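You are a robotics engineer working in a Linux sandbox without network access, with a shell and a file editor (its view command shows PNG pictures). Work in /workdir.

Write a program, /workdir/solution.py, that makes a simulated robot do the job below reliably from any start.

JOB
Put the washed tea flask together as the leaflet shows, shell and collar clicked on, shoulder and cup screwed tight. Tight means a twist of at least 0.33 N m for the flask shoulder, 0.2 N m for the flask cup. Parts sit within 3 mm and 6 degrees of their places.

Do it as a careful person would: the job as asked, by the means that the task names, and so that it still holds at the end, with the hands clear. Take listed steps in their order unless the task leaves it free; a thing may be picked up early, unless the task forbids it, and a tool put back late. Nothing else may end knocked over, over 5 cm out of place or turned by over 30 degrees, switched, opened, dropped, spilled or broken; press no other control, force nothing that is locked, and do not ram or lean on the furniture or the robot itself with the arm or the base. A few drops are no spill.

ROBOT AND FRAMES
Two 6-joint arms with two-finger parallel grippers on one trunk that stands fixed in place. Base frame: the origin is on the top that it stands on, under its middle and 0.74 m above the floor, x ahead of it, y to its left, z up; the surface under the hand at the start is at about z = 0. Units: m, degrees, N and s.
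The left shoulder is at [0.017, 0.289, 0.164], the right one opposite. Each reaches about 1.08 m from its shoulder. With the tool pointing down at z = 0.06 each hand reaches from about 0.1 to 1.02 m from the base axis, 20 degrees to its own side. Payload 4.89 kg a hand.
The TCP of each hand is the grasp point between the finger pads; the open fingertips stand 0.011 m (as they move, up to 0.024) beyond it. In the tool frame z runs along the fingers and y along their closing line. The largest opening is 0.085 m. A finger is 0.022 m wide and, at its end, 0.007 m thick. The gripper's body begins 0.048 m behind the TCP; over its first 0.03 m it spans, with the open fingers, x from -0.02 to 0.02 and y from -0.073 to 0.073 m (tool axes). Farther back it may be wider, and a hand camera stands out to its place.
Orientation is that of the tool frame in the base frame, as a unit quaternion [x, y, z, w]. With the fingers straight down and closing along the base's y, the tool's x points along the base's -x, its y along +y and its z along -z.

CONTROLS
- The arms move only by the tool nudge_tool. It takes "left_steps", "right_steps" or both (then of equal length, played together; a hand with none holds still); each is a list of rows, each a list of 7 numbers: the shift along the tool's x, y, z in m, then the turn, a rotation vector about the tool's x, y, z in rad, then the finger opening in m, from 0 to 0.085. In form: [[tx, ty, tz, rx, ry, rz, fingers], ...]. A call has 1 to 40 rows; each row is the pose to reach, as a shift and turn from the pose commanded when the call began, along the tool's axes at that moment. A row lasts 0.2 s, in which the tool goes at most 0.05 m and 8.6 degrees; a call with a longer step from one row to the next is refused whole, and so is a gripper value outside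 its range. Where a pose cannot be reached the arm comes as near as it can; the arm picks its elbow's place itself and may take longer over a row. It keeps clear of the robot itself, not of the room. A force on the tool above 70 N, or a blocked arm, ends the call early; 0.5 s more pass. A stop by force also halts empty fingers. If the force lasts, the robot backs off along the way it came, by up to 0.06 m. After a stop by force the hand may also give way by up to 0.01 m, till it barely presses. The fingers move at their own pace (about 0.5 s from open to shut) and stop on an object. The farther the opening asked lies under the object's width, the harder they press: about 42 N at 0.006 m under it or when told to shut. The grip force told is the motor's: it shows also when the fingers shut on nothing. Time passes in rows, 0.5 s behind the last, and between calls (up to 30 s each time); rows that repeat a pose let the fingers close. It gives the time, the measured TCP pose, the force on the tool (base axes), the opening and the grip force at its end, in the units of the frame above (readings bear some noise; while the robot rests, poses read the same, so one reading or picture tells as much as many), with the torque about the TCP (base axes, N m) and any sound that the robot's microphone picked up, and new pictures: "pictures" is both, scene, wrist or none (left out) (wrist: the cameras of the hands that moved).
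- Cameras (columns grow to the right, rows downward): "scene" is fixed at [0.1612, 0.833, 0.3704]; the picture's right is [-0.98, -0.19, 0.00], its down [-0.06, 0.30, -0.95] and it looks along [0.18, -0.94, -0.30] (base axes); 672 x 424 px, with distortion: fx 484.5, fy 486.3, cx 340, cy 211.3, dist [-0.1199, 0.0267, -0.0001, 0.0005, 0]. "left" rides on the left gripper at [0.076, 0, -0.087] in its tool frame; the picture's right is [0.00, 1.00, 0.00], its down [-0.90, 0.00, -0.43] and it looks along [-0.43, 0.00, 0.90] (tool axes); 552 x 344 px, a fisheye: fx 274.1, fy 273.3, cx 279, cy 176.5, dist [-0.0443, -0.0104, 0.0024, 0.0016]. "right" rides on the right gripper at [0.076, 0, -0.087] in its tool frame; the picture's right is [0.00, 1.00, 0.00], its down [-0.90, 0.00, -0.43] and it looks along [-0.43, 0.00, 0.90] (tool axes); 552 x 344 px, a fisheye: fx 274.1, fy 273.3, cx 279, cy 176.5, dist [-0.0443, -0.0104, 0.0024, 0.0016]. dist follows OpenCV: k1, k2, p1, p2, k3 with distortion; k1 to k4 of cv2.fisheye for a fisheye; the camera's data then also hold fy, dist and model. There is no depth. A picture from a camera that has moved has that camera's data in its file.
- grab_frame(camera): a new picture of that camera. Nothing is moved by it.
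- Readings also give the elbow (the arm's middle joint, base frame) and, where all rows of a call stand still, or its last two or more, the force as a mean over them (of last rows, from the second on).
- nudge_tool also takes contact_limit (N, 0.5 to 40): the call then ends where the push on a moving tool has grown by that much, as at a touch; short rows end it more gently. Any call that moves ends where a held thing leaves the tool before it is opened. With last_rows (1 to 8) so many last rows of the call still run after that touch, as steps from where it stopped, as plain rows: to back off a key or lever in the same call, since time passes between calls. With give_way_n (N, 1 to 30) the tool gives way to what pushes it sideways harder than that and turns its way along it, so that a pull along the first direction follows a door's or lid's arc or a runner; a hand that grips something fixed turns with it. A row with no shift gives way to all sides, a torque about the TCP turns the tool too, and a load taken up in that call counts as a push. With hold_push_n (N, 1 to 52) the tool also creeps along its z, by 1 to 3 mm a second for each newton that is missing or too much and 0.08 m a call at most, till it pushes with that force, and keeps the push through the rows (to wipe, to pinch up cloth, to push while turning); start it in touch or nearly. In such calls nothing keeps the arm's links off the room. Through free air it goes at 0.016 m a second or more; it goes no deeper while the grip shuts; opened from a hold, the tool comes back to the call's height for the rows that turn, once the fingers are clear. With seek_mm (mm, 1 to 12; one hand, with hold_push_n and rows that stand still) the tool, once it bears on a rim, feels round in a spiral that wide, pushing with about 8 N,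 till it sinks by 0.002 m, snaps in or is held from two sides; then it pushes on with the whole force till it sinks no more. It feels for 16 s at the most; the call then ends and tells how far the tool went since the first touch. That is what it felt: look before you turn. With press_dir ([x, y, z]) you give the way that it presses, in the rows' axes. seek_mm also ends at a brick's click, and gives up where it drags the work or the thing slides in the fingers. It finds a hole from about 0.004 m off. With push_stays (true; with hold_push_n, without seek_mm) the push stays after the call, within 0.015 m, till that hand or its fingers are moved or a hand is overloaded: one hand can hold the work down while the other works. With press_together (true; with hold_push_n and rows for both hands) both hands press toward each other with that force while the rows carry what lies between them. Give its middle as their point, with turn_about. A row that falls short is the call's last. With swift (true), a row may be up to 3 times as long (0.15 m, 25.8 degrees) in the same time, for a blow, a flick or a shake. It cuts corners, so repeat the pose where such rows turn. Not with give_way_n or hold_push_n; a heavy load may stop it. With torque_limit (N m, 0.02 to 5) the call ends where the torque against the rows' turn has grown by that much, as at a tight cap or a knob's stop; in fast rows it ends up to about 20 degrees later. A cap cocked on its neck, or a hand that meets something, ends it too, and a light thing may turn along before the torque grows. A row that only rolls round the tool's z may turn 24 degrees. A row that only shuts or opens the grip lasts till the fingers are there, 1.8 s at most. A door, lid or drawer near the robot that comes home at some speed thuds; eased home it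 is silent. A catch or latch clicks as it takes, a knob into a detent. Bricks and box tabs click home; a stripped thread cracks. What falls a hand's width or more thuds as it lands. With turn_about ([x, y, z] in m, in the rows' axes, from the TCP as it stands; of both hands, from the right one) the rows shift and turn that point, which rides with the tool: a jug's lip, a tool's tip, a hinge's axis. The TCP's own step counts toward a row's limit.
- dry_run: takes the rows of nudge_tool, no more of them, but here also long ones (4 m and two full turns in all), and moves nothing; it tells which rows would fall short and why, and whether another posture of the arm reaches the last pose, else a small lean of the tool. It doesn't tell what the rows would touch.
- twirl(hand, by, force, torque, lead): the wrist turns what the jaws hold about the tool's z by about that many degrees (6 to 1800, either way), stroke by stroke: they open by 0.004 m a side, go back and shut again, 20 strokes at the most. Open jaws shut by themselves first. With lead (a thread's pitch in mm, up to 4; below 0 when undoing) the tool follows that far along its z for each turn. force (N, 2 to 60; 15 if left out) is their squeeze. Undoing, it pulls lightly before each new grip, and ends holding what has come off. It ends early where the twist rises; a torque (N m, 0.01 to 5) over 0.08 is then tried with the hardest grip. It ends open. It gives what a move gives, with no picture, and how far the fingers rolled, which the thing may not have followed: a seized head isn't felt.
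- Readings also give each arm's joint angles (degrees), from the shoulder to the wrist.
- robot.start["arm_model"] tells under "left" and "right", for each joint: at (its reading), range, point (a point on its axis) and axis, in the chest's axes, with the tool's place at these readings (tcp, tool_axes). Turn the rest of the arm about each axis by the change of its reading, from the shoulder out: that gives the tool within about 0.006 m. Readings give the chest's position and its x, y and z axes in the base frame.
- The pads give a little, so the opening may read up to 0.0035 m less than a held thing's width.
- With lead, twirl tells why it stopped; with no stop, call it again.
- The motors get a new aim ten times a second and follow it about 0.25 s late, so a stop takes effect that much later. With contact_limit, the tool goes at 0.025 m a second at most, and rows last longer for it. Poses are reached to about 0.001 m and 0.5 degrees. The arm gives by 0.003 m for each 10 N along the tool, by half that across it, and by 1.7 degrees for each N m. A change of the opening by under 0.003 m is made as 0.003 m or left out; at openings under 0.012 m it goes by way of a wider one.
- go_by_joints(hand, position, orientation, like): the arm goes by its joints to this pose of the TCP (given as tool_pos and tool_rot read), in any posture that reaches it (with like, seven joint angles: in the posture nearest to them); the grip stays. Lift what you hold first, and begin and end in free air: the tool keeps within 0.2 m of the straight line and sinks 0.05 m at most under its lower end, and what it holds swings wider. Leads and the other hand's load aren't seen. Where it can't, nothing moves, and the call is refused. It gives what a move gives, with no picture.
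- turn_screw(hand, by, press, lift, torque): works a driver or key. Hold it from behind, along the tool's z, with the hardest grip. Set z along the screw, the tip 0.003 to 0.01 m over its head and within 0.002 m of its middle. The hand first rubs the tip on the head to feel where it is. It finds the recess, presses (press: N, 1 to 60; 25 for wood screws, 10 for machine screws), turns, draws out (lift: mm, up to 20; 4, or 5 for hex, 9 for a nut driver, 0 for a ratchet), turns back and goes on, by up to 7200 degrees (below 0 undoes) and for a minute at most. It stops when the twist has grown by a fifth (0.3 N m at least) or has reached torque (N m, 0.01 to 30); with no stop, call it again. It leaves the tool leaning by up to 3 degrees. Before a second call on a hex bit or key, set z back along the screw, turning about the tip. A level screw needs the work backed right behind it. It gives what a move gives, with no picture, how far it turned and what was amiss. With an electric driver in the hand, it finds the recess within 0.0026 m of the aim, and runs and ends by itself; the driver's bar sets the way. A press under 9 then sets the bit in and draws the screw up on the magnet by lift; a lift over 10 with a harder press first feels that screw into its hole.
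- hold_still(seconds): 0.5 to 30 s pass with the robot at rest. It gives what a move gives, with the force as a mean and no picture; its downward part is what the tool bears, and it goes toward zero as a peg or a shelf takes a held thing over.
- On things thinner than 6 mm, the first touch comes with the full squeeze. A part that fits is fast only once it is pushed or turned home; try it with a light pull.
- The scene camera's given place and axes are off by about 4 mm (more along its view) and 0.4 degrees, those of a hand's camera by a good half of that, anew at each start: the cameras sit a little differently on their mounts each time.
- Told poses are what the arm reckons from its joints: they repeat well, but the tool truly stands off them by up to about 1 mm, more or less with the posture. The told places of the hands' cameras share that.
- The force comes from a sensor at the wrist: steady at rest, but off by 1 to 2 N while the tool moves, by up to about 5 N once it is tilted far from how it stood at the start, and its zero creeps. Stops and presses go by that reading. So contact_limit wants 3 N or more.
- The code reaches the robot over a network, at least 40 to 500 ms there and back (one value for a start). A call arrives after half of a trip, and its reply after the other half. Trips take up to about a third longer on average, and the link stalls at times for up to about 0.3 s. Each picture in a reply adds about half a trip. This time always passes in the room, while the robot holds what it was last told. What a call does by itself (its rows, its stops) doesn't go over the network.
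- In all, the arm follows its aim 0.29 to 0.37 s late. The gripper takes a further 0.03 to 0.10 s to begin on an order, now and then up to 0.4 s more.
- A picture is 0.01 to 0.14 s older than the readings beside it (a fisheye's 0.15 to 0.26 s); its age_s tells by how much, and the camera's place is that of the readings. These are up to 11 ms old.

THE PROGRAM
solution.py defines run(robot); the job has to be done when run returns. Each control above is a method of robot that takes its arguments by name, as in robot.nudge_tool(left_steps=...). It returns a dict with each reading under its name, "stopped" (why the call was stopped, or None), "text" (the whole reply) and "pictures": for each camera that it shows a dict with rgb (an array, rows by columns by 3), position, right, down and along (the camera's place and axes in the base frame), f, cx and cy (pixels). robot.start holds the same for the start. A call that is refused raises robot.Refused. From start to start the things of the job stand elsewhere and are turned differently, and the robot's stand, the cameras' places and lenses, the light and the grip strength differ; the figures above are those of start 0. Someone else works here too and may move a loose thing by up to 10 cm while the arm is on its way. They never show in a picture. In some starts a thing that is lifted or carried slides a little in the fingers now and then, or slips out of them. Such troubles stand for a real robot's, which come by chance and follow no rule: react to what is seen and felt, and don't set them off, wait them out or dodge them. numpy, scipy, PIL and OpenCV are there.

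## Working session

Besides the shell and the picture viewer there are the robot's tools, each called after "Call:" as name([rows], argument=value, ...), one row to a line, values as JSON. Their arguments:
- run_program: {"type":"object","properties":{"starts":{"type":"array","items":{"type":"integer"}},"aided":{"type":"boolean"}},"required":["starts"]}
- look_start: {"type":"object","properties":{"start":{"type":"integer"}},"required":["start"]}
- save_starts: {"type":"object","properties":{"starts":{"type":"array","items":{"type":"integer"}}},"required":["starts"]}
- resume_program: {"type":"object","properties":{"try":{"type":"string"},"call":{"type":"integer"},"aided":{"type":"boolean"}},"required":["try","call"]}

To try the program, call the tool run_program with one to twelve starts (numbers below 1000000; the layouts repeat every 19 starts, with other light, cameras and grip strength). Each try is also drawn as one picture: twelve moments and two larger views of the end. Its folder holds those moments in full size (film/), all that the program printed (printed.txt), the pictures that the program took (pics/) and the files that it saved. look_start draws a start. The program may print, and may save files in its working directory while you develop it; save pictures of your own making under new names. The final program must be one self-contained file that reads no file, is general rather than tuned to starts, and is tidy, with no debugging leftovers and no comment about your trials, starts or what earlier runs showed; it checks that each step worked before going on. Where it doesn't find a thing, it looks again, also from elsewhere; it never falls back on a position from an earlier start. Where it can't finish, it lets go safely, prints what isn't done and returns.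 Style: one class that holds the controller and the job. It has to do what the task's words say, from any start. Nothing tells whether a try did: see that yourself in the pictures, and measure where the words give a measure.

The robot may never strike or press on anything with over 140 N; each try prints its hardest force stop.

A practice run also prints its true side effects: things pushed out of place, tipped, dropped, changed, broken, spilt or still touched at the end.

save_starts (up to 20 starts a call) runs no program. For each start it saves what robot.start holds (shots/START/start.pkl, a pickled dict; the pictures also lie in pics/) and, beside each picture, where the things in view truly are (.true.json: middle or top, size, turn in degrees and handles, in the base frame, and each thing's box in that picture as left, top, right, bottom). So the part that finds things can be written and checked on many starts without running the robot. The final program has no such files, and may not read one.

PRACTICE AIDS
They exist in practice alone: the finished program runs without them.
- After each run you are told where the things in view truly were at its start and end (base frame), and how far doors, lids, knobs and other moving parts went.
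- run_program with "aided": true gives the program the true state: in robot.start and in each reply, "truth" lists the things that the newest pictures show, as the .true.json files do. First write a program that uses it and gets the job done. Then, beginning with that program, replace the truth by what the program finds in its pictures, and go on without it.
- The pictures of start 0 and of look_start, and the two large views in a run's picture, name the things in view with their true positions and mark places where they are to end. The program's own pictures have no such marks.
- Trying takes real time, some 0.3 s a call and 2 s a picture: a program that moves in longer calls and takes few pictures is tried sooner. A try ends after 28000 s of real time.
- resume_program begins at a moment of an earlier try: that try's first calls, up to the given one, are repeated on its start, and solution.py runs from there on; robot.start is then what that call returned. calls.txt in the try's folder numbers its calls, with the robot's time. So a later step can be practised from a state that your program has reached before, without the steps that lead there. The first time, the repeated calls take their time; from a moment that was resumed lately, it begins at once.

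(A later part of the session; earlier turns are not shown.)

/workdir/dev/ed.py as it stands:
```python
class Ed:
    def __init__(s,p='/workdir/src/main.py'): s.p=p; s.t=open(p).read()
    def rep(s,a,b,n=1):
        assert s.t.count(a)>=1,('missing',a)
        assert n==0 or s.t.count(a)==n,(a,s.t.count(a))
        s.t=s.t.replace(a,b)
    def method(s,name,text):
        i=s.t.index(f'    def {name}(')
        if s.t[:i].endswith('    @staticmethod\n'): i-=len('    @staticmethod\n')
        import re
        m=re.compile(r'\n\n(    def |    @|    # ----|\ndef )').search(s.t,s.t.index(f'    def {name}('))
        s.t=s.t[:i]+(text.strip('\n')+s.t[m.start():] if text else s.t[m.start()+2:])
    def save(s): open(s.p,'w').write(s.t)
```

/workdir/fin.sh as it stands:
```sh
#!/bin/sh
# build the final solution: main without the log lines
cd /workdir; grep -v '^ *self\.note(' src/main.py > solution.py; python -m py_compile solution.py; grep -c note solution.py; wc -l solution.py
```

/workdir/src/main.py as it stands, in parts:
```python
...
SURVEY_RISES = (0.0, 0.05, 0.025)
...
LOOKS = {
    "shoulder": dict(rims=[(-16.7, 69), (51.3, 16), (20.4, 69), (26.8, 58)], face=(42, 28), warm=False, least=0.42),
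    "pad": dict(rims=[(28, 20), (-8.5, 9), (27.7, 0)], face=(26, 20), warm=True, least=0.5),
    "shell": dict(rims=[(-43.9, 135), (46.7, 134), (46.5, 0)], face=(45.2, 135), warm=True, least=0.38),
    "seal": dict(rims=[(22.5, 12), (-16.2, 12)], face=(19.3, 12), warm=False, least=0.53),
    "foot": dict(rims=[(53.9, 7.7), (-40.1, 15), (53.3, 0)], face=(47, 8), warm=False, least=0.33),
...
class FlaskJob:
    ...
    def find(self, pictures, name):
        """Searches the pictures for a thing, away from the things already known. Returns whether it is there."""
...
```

```bash
cd /workdir && python - <<'E'
import sys; sys.path.insert(0,'dev')
from ed import Ed
e=Ed()
e.rep("SURVEY_RISES = (0.0, 0.05, 0.025)\n","")
e.rep('''        """Looks over the counter with the empty hands till the things named are found."""''',
'''        """Looks over the counter with the empty hands, from one height after another, till the things are found."""''')
e.rep("        for rise in SURVEY_RISES:\n","        for rise, strictness in ((0.0, 1.0), (0.05, 0.92), (0.025, 0.85)):\n")
e.rep("if self.find(pictures, name) and","if self.find(pictures, name, strictness) and")
e.rep("and rise == SURVEY_RISES[0]:","and not rise:")
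e.rep("def find(self, pictures, name):","def find(self, pictures, name, strictness):")
e.rep('> LOOKS[name]["least"]:','> strictness * LOOKS[name]["least"]:')
e.save()
E
./fin.sh && cp solution.py src/final_v9.py && cp src/main.py src/main_v9.py; awk 'length > 120' solution.py | wc -l; diff src/final_v8.py solution.py
```

```text
0
1194 solution.py
0
13d12
< SURVEY_RISES = (0.0, 0.05, 0.025)
873a873,877
>     def warm(self, picture, colours):
>         """Which colours are much redder than the grey that fills most of the picture, whatever the light."""
>         redness, grey = (np.log(values + 3) @ [2, -1, -1] for values in (colours, picture["image"][::4, ::4]))
>         return redness - np.median(grey) > 0.5
> 
878c882
<         colours = []
---
>         warm = []
881,882c885,886
<             colours += list(self.sample(picture, pixels)[self.in_view(picture, points, pixels)] + 3)
<         return bool(colours) and (np.median([r / b for r, _, b in colours]) > 1.45) == self.looks(name)["warm"]
---
>             warm += list(self.warm(picture, self.sample(picture, pixels))[self.in_view(picture, points, pixels)])
>         return bool(warm) and (np.mean(warm) > 0.5) == self.looks(name)["warm"]
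884c888
<     def find(self, pictures, name):
---
>     def find(self, pictures, name, strictness):
906c910
<             if np.sqrt(vote * support) > LOOKS[name]["least"]:
---
>             if np.sqrt(vote * support) > strictness * LOOKS[name]["least"]:
934c938
<         """Looks over the counter with the empty hands till the things named are found."""
---
>         """Looks over the counter with the empty hands, from one height after another, till the things are found."""
938c942
<         for rise in SURVEY_RISES:
---
>         for rise, strictness in ((0.0, 1.0), (0.05, 0.92), (0.025, 0.85)):
945a950,952
>             gone = [name for name in names if name in self.homes and not self.held]
>             if "pad" in gone and "foot" in self.places and self.lift_off(pictures):
>                 continue
949c956
<                 if self.find(pictures, name) and name == "shell":
---
>                 if self.find(pictures, name, strictness) and name == "shell":
954c961
<             if "liner" in names and "liner" in self.homes and not self.held and rise == SURVEY_RISES[0]:
---
>             if "liner" in names and "liner" in gone and not rise:
1030a1038,1085
> 
>     # ---- the pad askew on the foot or beside it
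> 
>     def find_orange(self, pictures):
>         """Where near the foot the pictures best show a warm patch as large as the pad, and how well."""
>         grid = np.arange(-0.11, 0.111, 0.002)
>         spots = self.places["foot"] + np.array([*product(grid, grid, [0.022])])
>         rings = spots[:, None, None] + MM * np.array([[[22]], [[35]]]) * self.circle(np.arange(16) * np.pi / 8)
>         votes, looks = 0, 0.5
>         for picture in pictures:
>             rays = picture["position"] - spots
>             pixels = self.project(picture, rings)
>             seen = self.in_view(picture, rings, pixels).all((1, 2)) & (np.hypot(*rays.T[:2]) < 0.6 * rays[:, 2])
>             warm = self.warm(picture, self.sample(picture, pixels)).mean(2)
>             votes, looks = votes + seen * (warm[:, 0] - warm[:, 1]), looks + seen
>         votes = votes / looks
>         return spots[votes > votes.max() - 0.05].mean(0), votes.max()
> 
>     def lift_off(self, pictures):
>         """Takes the pad back to its tray if the pictures show it that near the foot. Returns whether they do.
> 
>         The fingers close across the way it leans, and as low down as the foot lets them.
>         """
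>         place, vote = self.find_orange(pictures)
>         x, y, _ = place - self.places["foot"]
>         if vote < 0.4 or np.hypot(x, y) > 0.1:
>             return False
>         hand, width = self.hand, 2 * PARTS["pad"]["radius"] * MM
>         tips = np.interp(np.hypot(x, y), [0.025, 0.075], [0.025, 0.011])
>         position = np.array([*place[:2], tips + self.fingertip(width)])
>         choices = []
>         for end, aside in product((0, 180), (0, -15, 15, -30, 30)):
>             yaw = np.degrees(np.arctan2(y, x)) + end + aside
>             room = self.clearance(position, self.outline(hand, self.downward(yaw), 0.085), ["foot", "pad"])
>             if abs(self.wrap(yaw - self.heading(hand, position))) < 120:
>                 choices.append((abs(aside) / 5000 - min(room, 0.02), yaw))
>         rotation = self.downward(min(choices)[1])
>         self.places.pop("pad", None)
>         self.grip(hand, 0.085)
>         self.travel(hand, position + 0.03 * UP, rotation)
>         self.reach_round(hand, "pad", position[2])
>         self.grip(hand, width - 0.006)
>         self.held = dict(hand=hand, name="pad", bottom=(self.fingertip(width) + 0.005) * UP, axes=rotation.inv(),
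>                          width=0.0, room=width + 0.005)
>         self.shift(hand, 0.03 * UP, step=0.008)
>         self.set_down(hand, self.homes["pad"])
>         self.park(hand)
>         return True
```

Call:
run_program(starts=[531,535,536,537,538,539,540,541,542,543,544,545])

```text
start 531: the program ran to its end; ended at 1464 s after 706 calls; force stops 0; side effects: none; picture: runs/092_start531/film.png
truly, at the start (base frame, m): flask foot middle [0.344, -0.08, 0.01], turned -84.0 degrees; liner pad middle [0.309, 0.064, 0.014], turned -87.0 degrees; flask liner middle [0.484, -0.081, 0.093], turned 29.0 degrees; neck seal middle [0.29, 0.285, 0.01], turned -88.0 degrees; tea strainer middle [0.435, 0.316, 0.035], turned -141.0 degrees; flask cork middle [0.346, 0.223, 0.02], turned 154.0 degrees; flask shell middle [0.424, -0.272, 0.072], turned 84.0 degrees; flask shoulder middle [0.261, -0.279, 0.039], turned -82.0 degrees; pouring collar middle [0.261, -0.395, 0.012], turned -82.0 degrees; flask cup middle [0.378, -0.452, 0.039], turned -42.0 degrees; tea flask leaflet middle [0.691, -0.088, 0.133], turned -92.0 degrees; grey draining tray middle [0.356, -0.352, 0.006], turned -82.0 degrees; grey draining tray middle [0.393, 0.169, 0.007], turned -87.0 degrees
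truly, at the end (base frame, m): flask foot middle [0.347, -0.078, 0.01], turned -87.0 degrees; tea strainer middle [0.346, -0.078, 0.193], turned -140.0 degrees; flask cork middle [0.346, -0.078, 0.223], turned 160.0 degrees; flask shell middle [0.325, -0.077, 0.078], turned 178.0 degrees; flask shoulder middle [0.347, -0.078, 0.17], turned -83.0 degrees; pouring collar middle [0.347, -0.078, 0.202], turned -90.0 degrees; flask cup middle [0.347, -0.078, 0.213], turned 153.0 degrees; grey draining tray middle [0.356, -0.352, 0.006], turned -82.0 degrees; grey draining tray middle [0.393, 0.169, 0.007], turned -87.0 degrees; purple towel middle [0.345, 0.588, 0.015], its own corners [[0.396, 0.549, 0.001], [0.368, 0.641, 0.001], [0.264, 0.679, 0.002], [0.306, 0.432, 0.012]], 44% lying open
Trying again because the pad is no longer where it was.
Trying again because the pad slipped out of the fingers.
The shoulder is screwed on with 0.52 N m.
The cup is screwed on with 0.35 N m.
The flask is put together.

start 535: the program ran to its end; ended at 696 s after 446 calls; force stops 0; side effects: none; picture: runs/092_start535/film.png
truly, at the start (base frame, m): flask foot middle [0.251, -0.074, 0.01], turned -86.0 degrees; liner pad middle [0.192, 0.072, 0.014], turned 10.0 degrees; flask liner middle [0.315, 0.13, 0.097], turned 48.0 degrees; neck seal middle [0.19, 0.288, 0.01], turned 132.0 degrees; tea strainer middle [0.264, 0.29, 0.035], turned 53.0 degrees; flask cork middle [0.191, 0.216, 0.02], turned -164.0 degrees; flask shell middle [0.394, -0.225, 0.072], turned -158.0 degrees; flask shoulder middle [0.215, -0.24, 0.039], turned -90.0 degrees; pouring collar middle [0.2, -0.355, 0.012], turned -90.0 degrees; flask cup middle [0.324, -0.431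, 0.039], turned 175.0 degrees; tea flask leaflet middle [0.594, -0.058, 0.133], turned -91.0 degrees; grey draining tray middle [0.3, -0.325, 0.006], turned -90.0 degrees; grey draining tray middle [0.3, 0.165, 0.007], turned -90.0 degrees
truly, at the end (base frame, m): flask foot middle [0.251, -0.074, 0.01], turned -86.0 degrees; flask liner middle [0.247, 0.236, 0.04], turned 19.0 degrees; neck seal middle [0.19, 0.288, 0.01], turned 132.0 degrees; tea strainer middle [0.354, 0.4, 0.014], turned -95.0 degrees; flask cork middle [0.19, 0.216, 0.02], turned -164.0 degrees; flask shell middle [0.23, -0.075, 0.078], turned -179.0 degrees; flask shoulder middle [0.215, -0.24, 0.039], turned -90.0 degrees; pouring collar middle [0.2, -0.355, 0.012], turned -90.0 degrees; flask cup middle [0.324, -0.431, 0.039], turned 175.0 degrees; grey draining tray middle [0.3, -0.325, 0.006], turned -90.0 degrees; grey draining tray middle [0.3, 0.165, 0.007], turned -90.0 degrees; purple towel middle [0.245, 0.588, 0.015], its own corners [[0.296, 0.549, 0.001], [0.268, 0.641, 0.001], [0.164, 0.679, 0.002], [0.206, 0.432, 0.012]], 44% lying open
Trying again because the liner slipped out of the fingers.
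Trying again because the liner lies on its side where it cannot be taken.
Trying again because the liner lies on its side where it cannot be taken.
Trying again because the liner lies on its side where it cannot be taken.
Trying again because the liner lies on its side where it cannot be taken.
Stopped because the liner lies on its side where it cannot be taken. Not fitted: liner, seal, shoulder, collar, strainer, cork, cup.

start 536: the program ran to its end; ended at 1279 s after 628 calls; force stops 0; side effects: none; picture: runs/092_start536/film.png
truly, at the start (base frame, m): flask foot middle [0.355, 0.022, 0.01], turned -94.0 degrees; liner pad middle [0.31, 0.165, 0.014], turned -90.0 degrees; flask liner middle [0.517, 0.025, 0.093], turned -62.0 degrees; neck seal middle [0.504, 0.261, 0.01], turned 159.0 degrees; tea strainer middle [0.369, 0.247, 0.035], turned -14.0 degrees; flask cork middle [0.387, 0.31, 0.02], turned -115.0 degrees; flask shell middle [0.468, -0.145, 0.072], turned 173.0 degrees; flask shoulder middle [0.306, -0.145, 0.039], turned -87.0 degrees; pouring collar middle [0.297, -0.261, 0.012], turned -87.0 degrees; flask cup middle [0.371, -0.349, 0.039], turned 132.0 degrees; tea flask leaflet middle [0.69, -0.006, 0.133], turned -89.0 degrees; grey draining tray middle [0.4, 0.265, 0.007], turned -90.0 degrees; grey draining tray middle [0.395, -0.226, 0.006], turned -87.0 degrees
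truly, at the end (base frame, m): flask foot middle [0.357, 0.023, 0.01], turned -96.0 degrees; flask liner middle [0.358, 0.024, 0.112], turned -68.0 degrees; tea strainer middle [0.358, 0.023, 0.193], turned -16.0 degrees; flask cork middle [0.358, 0.023, 0.223], turned -112.0 degrees; flask shell middle [0.336, 0.025, 0.078], turned 176.0 degrees; flask shoulder middle [0.357, 0.023, 0.17], turned -79.0 degrees; pouring collar middle [0.357, 0.023, 0.201], turned -76.0 degrees; flask cup middle [0.357, 0.023, 0.213], turned -37.0 degrees; grey draining tray middle [0.4, 0.265, 0.007], turned -90.0 degrees; grey draining tray middle [0.395, -0.226, 0.006], turned -87.0 degrees
Trying again because the shoulder is no longer where it was.
The shoulder is screwed on with 0.59 N m.
The cup is screwed on with 0.31 N m.
The flask is put together.

start 537: the program ran to its end; ended at 1082 s after 587 calls; force stops 0; side effects: none; picture: runs/092_start537/film.png
truly, at the start (base frame, m): flask foot middle [0.371, 0.005, 0.01], turned -110.0 degrees; liner pad middle [0.344, 0.129, 0.014], turned -19.0 degrees; flask liner middle [0.514, 0.124, 0.097], turned -58.0 degrees; neck seal middle [0.365, 0.263, 0.01], turned 24.0 degrees; tea strainer middle [0.479, 0.278, 0.035], turned -45.0 degrees; flask cork middle [0.417, 0.379, 0.02], turned 39.0 degrees; flask shell middle [0.442, -0.2, 0.072], turned -56.0 degrees; flask shoulder middle [0.277, -0.159, 0.039], turned -92.0 degrees; pouring collar middle [0.257, -0.273, 0.012], turned -92.0 degrees; flask cup middle [0.384, -0.353, 0.039], turned 104.0 degrees; tea flask leaflet middle [0.68, -0.008, 0.133], turned -89.0 degrees; grey draining tray middle [0.392, 0.254, 0.007], turned -90.0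 degrees; grey draining tray middle [0.359, -0.248, 0.006], turned -92.0 degrees
truly, at the end (base frame, m): flask foot middle [0.373, 0.006, 0.01], turned -114.0 degrees; flask liner middle [0.372, 0.006, 0.112], turned -59.0 degrees; tea strainer middle [0.373, 0.006, 0.193], turned -43.0 degrees; flask cork middle [0.373, 0.005, 0.223], turned 63.0 degrees; flask shell middle [0.351, 0.007, 0.078], turned 177.0 degrees; flask shoulder middle [0.372, 0.006, 0.17], turned -96.0 degrees; pouring collar middle [0.372, 0.006, 0.201], turned -136.0 degrees; flask cup middle [0.372, 0.006, 0.213], turned -63.0 degrees; grey draining tray middle [0.392, 0.254, 0.007], turned -90.0 degrees; grey draining tray middle [0.359, -0.248, 0.006], turned -92.0 degrees
The shoulder is screwed on with 0.56 N m.
The cup is screwed on with 0.34 N m.
The flask is put together.

start 538: the program ran to its end; ended at 1075 s after 574 calls; force stops 0; side effects: none; picture: runs/092_start538/film.png
truly, at the start (base frame, m): flask foot middle [0.336, 0.054, 0.01], turned -90.0 degrees; liner pad middle [0.325, 0.189, 0.014], turned -40.0 degrees; flask liner middle [0.472, 0.059, 0.093], turned -87.0 degrees; neck seal middle [0.474, 0.44, 0.01], turned 173.0 degrees; tea strainer middle [0.294, 0.448, 0.035], turned -26.0 degrees; flask cork middle [0.367, 0.309, 0.02], turned -42.0 degrees; flask shell middle [0.462, -0.107, 0.072], turned -136.0 degrees; flask shoulder middle [0.315, -0.09, 0.039], turned -90.0 degrees; pouring collar middle [0.3, -0.205, 0.012], turned -90.0 degrees; flask cup middle [0.431, -0.298, 0.039], turned 121.0 degrees; tea flask leaflet middle [0.685, 0.07, 0.133], turned -90.0 degrees; grey draining tray middle [0.4, -0.175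, 0.006], turned -90.0 degrees; grey draining tray middle [0.394, 0.311, 0.007], turned -89.0 degrees
truly, at the end (base frame, m): flask foot middle [0.337, 0.055, 0.01], turned -95.0 degrees; flask liner middle [0.337, 0.055, 0.112], turned -95.0 degrees; tea strainer middle [0.337, 0.055, 0.193], turned -35.0 degrees; flask cork middle [0.337, 0.055, 0.223], turned -39.0 degrees; flask shell middle [0.315, 0.057, 0.078], turned 176.0 degrees; flask shoulder middle [0.337, 0.055, 0.17], turned -125.0 degrees; pouring collar middle [0.337, 0.055, 0.202], turned -88.0 degrees; flask cup middle [0.337, 0.055, 0.213], turned -56.0 degrees; grey draining tray middle [0.394, 0.311, 0.007], turned -89.0 degrees; grey draining tray middle [0.4, -0.175, 0.006], turned -90.0 degrees
The shoulder is screwed on with 0.52 N m.
The cup is screwed on with 0.32 N m.
The flask is put together.

start 539: the program ran to its end; ended at 1010 s after 575 calls; force stops 0; side effects: none; picture: runs/092_start539/film.png
truly, at the start (base frame, m): flask foot middle [0.354, -0.024, 0.01], turned -92.0 degrees; liner pad middle [0.27, 0.11, 0.014], turned -79.0 degrees; flask liner middle [0.503, -0.04, 0.093], turned 113.0 degrees; neck seal middle [0.366, 0.346, 0.01], turned -83.0 degrees; tea strainer middle [0.445, 0.338, 0.035], turned 26.0 degrees; flask cork middle [0.323, 0.232, 0.02], turned -42.0 degrees; flask shell middle [0.434, -0.25, 0.072], turned -99.0 degrees; flask shoulder middle [0.305, -0.199, 0.039], turned -99.0 degrees; pouring collar middle [0.273, -0.31, 0.012], turned -99.0 degrees; flask cup middle [0.441, -0.407, 0.039], turned 70.0 degrees; tea flask leaflet middle [0.69, -0.037, 0.133], turned -90.0 degrees; grey draining tray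 middle [0.4, 0.215, 0.007], turned -90.0 degrees; grey draining tray middle [0.377, -0.296, 0.006], turned -99.0 degrees
truly, at the end (base frame, m): flask foot middle [0.355, -0.023, 0.01], turned -90.0 degrees; flask liner middle [0.354, -0.023, 0.112], turned 120.0 degrees; tea strainer middle [0.354, -0.023, 0.193], turned 23.0 degrees; flask cork middle [0.355, -0.023, 0.223], turned -34.0 degrees; flask shell middle [0.334, -0.023, 0.078], turned -180.0 degrees; flask shoulder middle [0.355, -0.023, 0.17], turned -86.0 degrees; pouring collar middle [0.355, -0.023, 0.202], turned -125.0 degrees; flask cup middle [0.355, -0.023, 0.213], turned -103.0 degrees; grey draining tray middle [0.377, -0.296, 0.006], turned -99.0 degrees; grey draining tray middle [0.4, 0.215, 0.007], turned -90.0 degrees; purple towel middle [0.345, 0.638, 0.015], its own corners [[0.396, 0.599, 0.001], [0.367, 0.691, 0.001], [0.263, 0.729, 0.002], [0.305, 0.483, 0.012]], 44% lying open
The shoulder is screwed on with 0.52 N m.
The cup is screwed on with 0.33 N m.
The flask is put together.

start 540: the program ran to its end; ended at 981 s after 578 calls; force stops 0; side effects: none; picture: runs/092_start540/film.png
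truly, at the start (base frame, m): flask foot middle [0.34, -0.083, 0.01], turned -88.0 degrees; liner pad middle [0.314, 0.036, 0.014], turned 26.0 degrees; flask liner middle [0.415, 0.13, 0.097], turned 125.0 degrees; neck seal middle [0.314, 0.139, 0.01], turned 81.0 degrees; tea strainer middle [0.472, 0.234, 0.035], turned 158.0 degrees; flask cork middle [0.412, 0.257, 0.02], turned -106.0 degrees; flask shell middle [0.432, -0.276, 0.072], turned -87.0 degrees; flask shoulder middle [0.295, -0.253, 0.039], turned -87.0 degrees; pouring collar middle [0.287, -0.368, 0.012], turned -87.0 degrees; flask cup middle [0.397, -0.402, 0.039], turned -48.0 degrees; tea flask leaflet middle [0.693, -0.076, 0.133], turned -91.0 degrees; grey draining tray middle [0.4, 0.165, 0.007], turned -90.0 degrees; grey draining tray middle [0.385, -0.332, 0.006], turned -87.0 degrees
truly, at the end (base frame, m): flask foot middle [0.341, -0.082, 0.01], turned -93.0 degrees; flask liner middle [0.341, -0.081, 0.112], turned 114.0 degrees; tea strainer middle [0.34, -0.081, 0.193], turned 151.0 degrees; flask cork middle [0.34, -0.081, 0.223], turned -112.0 degrees; flask shell middle [0.32, -0.079, 0.078], turned 172.0 degrees; flask shoulder middle [0.341, -0.082, 0.17], turned -90.0 degrees; pouring collar middle [0.341, -0.082, 0.201], turned -102.0 degrees; flask cup middle [0.341, -0.082, 0.213], turned 127.0 degrees; grey draining tray middle [0.385, -0.332, 0.006], turned -87.0 degrees; grey draining tray middle [0.4, 0.165, 0.007], turned -90.0 degrees; purple towel middle [0.345, 0.588, 0.015], its own corners [[0.396, 0.549, 0.001], [0.367, 0.641, 0.001], [0.263, 0.679, 0.002], [0.306, 0.433, 0.012]], 44% lying open
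The shoulder is screwed on with 0.56 N m.
The cup is screwed on with 0.36 N m.
The flask is put together.

start 541: the program ran to its end; ended at 1153 s after 634 calls; force stops 0; side effects: none; picture: runs/092_start541/film.png
truly, at the start (base frame, m): flask foot middle [0.301, 0.031, 0.01], turned -88.0 degrees; liner pad middle [0.34, 0.163, 0.014], turned -165.0 degrees; flask liner middle [0.435, -0.015, 0.093], turned 0.0 degrees; neck seal middle [0.301, 0.306, 0.01], turned -94.0 degrees; tea strainer middle [0.439, 0.25, 0.035], turned 89.0 degrees; flask cork middle [0.339, 0.379, 0.02], turned -99.0 degrees; flask shell middle [0.444, -0.165, 0.072], turned 70.0 degrees; flask shoulder middle [0.267, -0.173, 0.039], turned -90.0 degrees; pouring collar middle [0.252, -0.288, 0.012], turned -90.0 degrees; flask cup middle [0.406, -0.346, 0.039], turned -78.0 degrees; tea flask leaflet middle [0.688, 0.063, 0.133], turned -87.0 degrees; grey draining tray middle [0.39, 0.268, 0.007], turned -89.0 degrees; grey draining tray middle [0.352, -0.258, 0.006], turned -90.0 degrees
truly, at the end (base frame, m): flask foot middle [0.303, 0.035, 0.01], turned -91.0 degrees; flask liner middle [0.303, 0.035, 0.112], turned -9.0 degrees; tea strainer middle [0.303, 0.035, 0.193], turned 83.0 degrees; flask cork middle [0.302, 0.034, 0.223], turned -104.0 degrees; flask shell middle [0.282, 0.035, 0.078], turned 180.0 degrees; flask shoulder middle [0.303, 0.035, 0.17], turned -90.0 degrees; pouring collar middle [0.303, 0.035, 0.202], turned -95.0 degrees; flask cup middle [0.303, 0.035, 0.213], turned 111.0 degrees; grey draining tray middle [0.39, 0.268, 0.007], turned -89.0 degrees; grey draining tray middle [0.352, -0.258, 0.006],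 turned -90.0 degrees
The shoulder is screwed on with 0.51 N m.
Trying again because the collar is no longer where it was.
The cup is screwed on with 0.31 N m.
The flask is put together.

start 542: the program ran to its end; ended at 1199 s after 578 calls; force stops 0; side effects: none; picture: runs/092_start542/film.png
truly, at the start (base frame, m): flask foot middle [0.318, 0.003, 0.01], turned -79.0 degrees; liner pad middle [0.224, 0.175, 0.014], turned 175.0 degrees; flask liner middle [0.415, 0.144, 0.097], turned -125.0 degrees; neck seal middle [0.329, 0.246, 0.01], turned -52.0 degrees; tea strainer middle [0.369, 0.399, 0.035], turned -132.0 degrees; flask cork middle [0.253, 0.391, 0.02], turned 98.0 degrees; flask shell middle [0.385, -0.183, 0.072], turned 156.0 degrees; flask shoulder middle [0.221, -0.159, 0.039], turned -91.0 degrees; pouring collar middle [0.203, -0.274, 0.012], turned -91.0 degrees; flask cup middle [0.296, -0.354, 0.039], turned -179.0 degrees; tea flask leaflet middle [0.641, 0.003, 0.133], turned -88.0 degrees; grey draining tray middle [0.35, 0.265, 0.007], turned -90.0 degrees; grey draining tray middle [0.304, -0.246, 0.006], turned -91.0 degrees
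truly, at the end (base frame, m): flask foot middle [0.319, 0.003, 0.01], turned -81.0 degrees; flask liner middle [0.319, 0.003, 0.112], turned -134.0 degrees; tea strainer middle [0.319, 0.004, 0.193], turned -129.0 degrees; flask cork middle [0.319, 0.004, 0.223], turned 104.0 degrees; flask shell middle [0.298, 0.004, 0.078], turned 178.0 degrees; flask shoulder middle [0.319, 0.003, 0.17], turned -84.0 degrees; pouring collar middle [0.319, 0.003, 0.202], turned -168.0 degrees; flask cup middle [0.319, 0.003, 0.213], turned 5.0 degrees; grey draining tray middle [0.35, 0.265, 0.007], turned -90.0 degrees; grey draining tray middle [0.304, -0.246, 0.006], turned -91.0 degrees
The shoulder is screwed on with 0.54 N m.
The cup is screwed on with 0.34 N m.
The flask is put together.

start 543: the program ran to its end; ended at 974 s after 574 calls; force stops 0; side effects: none; picture: runs/092_start543/film.png
truly, at the start (base frame, m): flask foot middle [0.297, -0.034, 0.01], turned -86.0 degrees; liner pad middle [0.261, 0.085, 0.014], turned 38.0 degrees; flask liner middle [0.47, -0.018, 0.093], turned -167.0 degrees; neck seal middle [0.26, 0.27, 0.01], turned 104.0 degrees; tea strainer middle [0.331, 0.278, 0.035], turned -12.0 degrees; flask cork middle [0.436, 0.22, 0.02], turned 138.0 degrees; flask shell middle [0.428, -0.163, 0.072], turned 98.0 degrees; flask shoulder middle [0.239, -0.206, 0.039], turned -86.0 degrees; pouring collar middle [0.232, -0.322, 0.012], turned -86.0 degrees; flask cup middle [0.357, -0.367, 0.039], turned -77.0 degrees; tea flask leaflet middle [0.644, -0.05, 0.133], turned -90.0 degrees; grey draining tray middle [0.33, -0.285, 0.006], turned -86.0 degrees; grey draining tray middle [0.338, 0.207, 0.007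], turned -88.0 degrees
truly, at the end (base frame, m): flask foot middle [0.299, -0.032, 0.01], turned -93.0 degrees; flask liner middle [0.299, -0.031, 0.112], turned -172.0 degrees; tea strainer middle [0.299, -0.031, 0.193], turned -19.0 degrees; flask cork middle [0.299, -0.031, 0.223], turned 132.0 degrees; flask shell middle [0.278, -0.03, 0.078], turned 175.0 degrees; flask shoulder middle [0.299, -0.032, 0.17], turned -90.0 degrees; pouring collar middle [0.299, -0.032, 0.201], turned -104.0 degrees; flask cup middle [0.299, -0.032, 0.213], turned 114.0 degrees; grey draining tray middle [0.33, -0.285, 0.006], turned -86.0 degrees; grey draining tray middle [0.338, 0.207, 0.007], turned -88.0 degrees
The shoulder is screwed on with 0.55 N m.
The cup is screwed on with 0.32 N m.
The flask is put together.

start 544: the program ran to its end; ended at 1061 s after 569 calls; force stops 0; side effects: none; picture: runs/092_start544/film.png
truly, at the start (base frame, m): flask foot middle [0.36, -0.072, 0.01], turned -95.0 degrees; liner pad middle [0.289, 0.057, 0.014], turned -135.0 degrees; flask liner middle [0.504, -0.072, 0.093], turned -170.0 degrees; neck seal middle [0.342, 0.15, 0.01], turned -90.0 degrees; tea strainer middle [0.357, 0.24, 0.035], turned 35.0 degrees; flask cork middle [0.288, 0.24, 0.02], turned 149.0 degrees; flask shell middle [0.424, -0.287, 0.072], turned -98.0 degrees; flask shoulder middle [0.294, -0.239, 0.039], turned -98.0 degrees; pouring collar middle [0.264, -0.351, 0.012], turned -98.0 degrees; flask cup middle [0.38, -0.45, 0.039], turned 63.0 degrees; tea flask leaflet middle [0.685, -0.08, 0.133], turned -90.0 degrees; grey draining tray middle [0.4, 0.165, 0.007], turned -90.0 degrees; grey draining tray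 middle [0.367, -0.334, 0.006], turned -98.0 degrees
truly, at the end (base frame, m): flask foot middle [0.362, -0.073, 0.01], turned -94.0 degrees; flask liner middle [0.362, -0.074, 0.112], turned -164.0 degrees; tea strainer middle [0.362, -0.074, 0.193], turned 37.0 degrees; flask cork middle [0.362, -0.074, 0.223], turned 144.0 degrees; flask shell middle [0.341, -0.073, 0.078], turned 179.0 degrees; flask shoulder middle [0.362, -0.073, 0.17], turned -81.0 degrees; pouring collar middle [0.362, -0.073, 0.202], turned -117.0 degrees; flask cup middle [0.362, -0.073, 0.213], turned -96.0 degrees; grey draining tray middle [0.367, -0.334, 0.006], turned -98.0 degrees; grey draining tray middle [0.4, 0.165, 0.007], turned -90.0 degrees; purple towel middle [0.345, 0.588, 0.015], its own corners [[0.396, 0.549, 0.001], [0.368, 0.641, 0.001], [0.264, 0.679, 0.002], [0.306, 0.432, 0.012]], 44% lying open
The shoulder is screwed on with 0.51 N m.
The cup is screwed on with 0.31 N m.
The flask is put together.

start 545: the program ran to its end; ended at 1066 s after 579 calls; force stops 0; side effects: none; picture: runs/092_start545/film.png
truly, at the start (base frame, m): flask foot middle [0.295, 0.02, 0.01], turned -90.0 degrees; liner pad middle [0.26, 0.165, 0.014], turned -90.0 degrees; flask liner middle [0.35, 0.146, 0.097], turned -109.0 degrees; neck seal middle [0.378, 0.342, 0.01], turned 112.0 degrees; tea strainer middle [0.296, 0.33, 0.035], turned 25.0 degrees; flask cork middle [0.341, 0.27, 0.02], turned 1.0 degrees; flask shell middle [0.4, -0.171, 0.072], turned -90.0 degrees; flask shoulder middle [0.265, -0.14, 0.039], turned -90.0 degrees; pouring collar middle [0.25, -0.255, 0.012], turned -90.0 degrees; flask cup middle [0.325, -0.347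, 0.039], turned -112.0 degrees; grey draining tray middle [0.35, 0.265, 0.007], turned -90.0 degrees; tea flask leaflet middle [0.647, 0.019, 0.133], turned -89.0 degrees; grey draining tray middle [0.35, -0.225, 0.006], turned -90.0 degrees
truly, at the end (base frame, m): flask foot middle [0.296, 0.02, 0.01], turned -95.0 degrees; flask liner middle [0.296, 0.02, 0.112], turned -116.0 degrees; tea strainer middle [0.296, 0.019, 0.193], turned 29.0 degrees; flask cork middle [0.295, 0.019, 0.223], turned -2.0 degrees; flask shell middle [0.275, 0.022, 0.078], turned 174.0 degrees; flask shoulder middle [0.296, 0.02, 0.17], turned -79.0 degrees; pouring collar middle [0.296, 0.02, 0.202], turned -72.0 degrees; flask cup middle [0.296, 0.02, 0.213], turned 73.0 degrees; grey draining tray middle [0.35, 0.265, 0.007], turned -90.0 degrees; grey draining tray middle [0.35, -0.225, 0.006], turned -90.0 degrees
The shoulder is screwed on with 0.54 N m.
The cup is screwed on with 0.32 N m.
The flask is put together.
```

```bash
cd /workdir && python - <<'E'
import cv2, numpy as np, glob
ims=[]
for s in [531,535]+list(range(536,546)):
    f=sorted(glob.glob(f'runs/092_start{s}/film/*'))
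    f=[x for x in f if x.endswith(('png','jpg'))]
    im=cv2.imread(f[-1]); im=cv2.resize(im,(448,283),interpolation=cv2.INTER_AREA)
    cv2.putText(im,str(s),(5,275),0,0.7,(0,255,255),2); ims.append(im)
print(f)
cv2.imwrite('view/ends092.png',np.vstack([np.hstack(ims[i:i+3]) for i in range(0,12,3)]))
E
```

```text
['runs/092_start545/film/00_0s.png', 'runs/092_start545/film/01_36s.png', 'runs/092_start545/film/02_71s.png', 'runs/092_start545/film/03_124s.png', 'runs/092_start545/film/04_179s.png', 'runs/092_start545/film/05_253s.png', 'runs/092_start545/film/06_351s.png', 'runs/092_start545/film/07_493s.png', 'runs/092_start545/film/08_691s.png', 'runs/092_start545/film/09_809s.png', 'runs/092_start545/film/10_947s.png', 'runs/092_start545/film/11_1066s.png']
```

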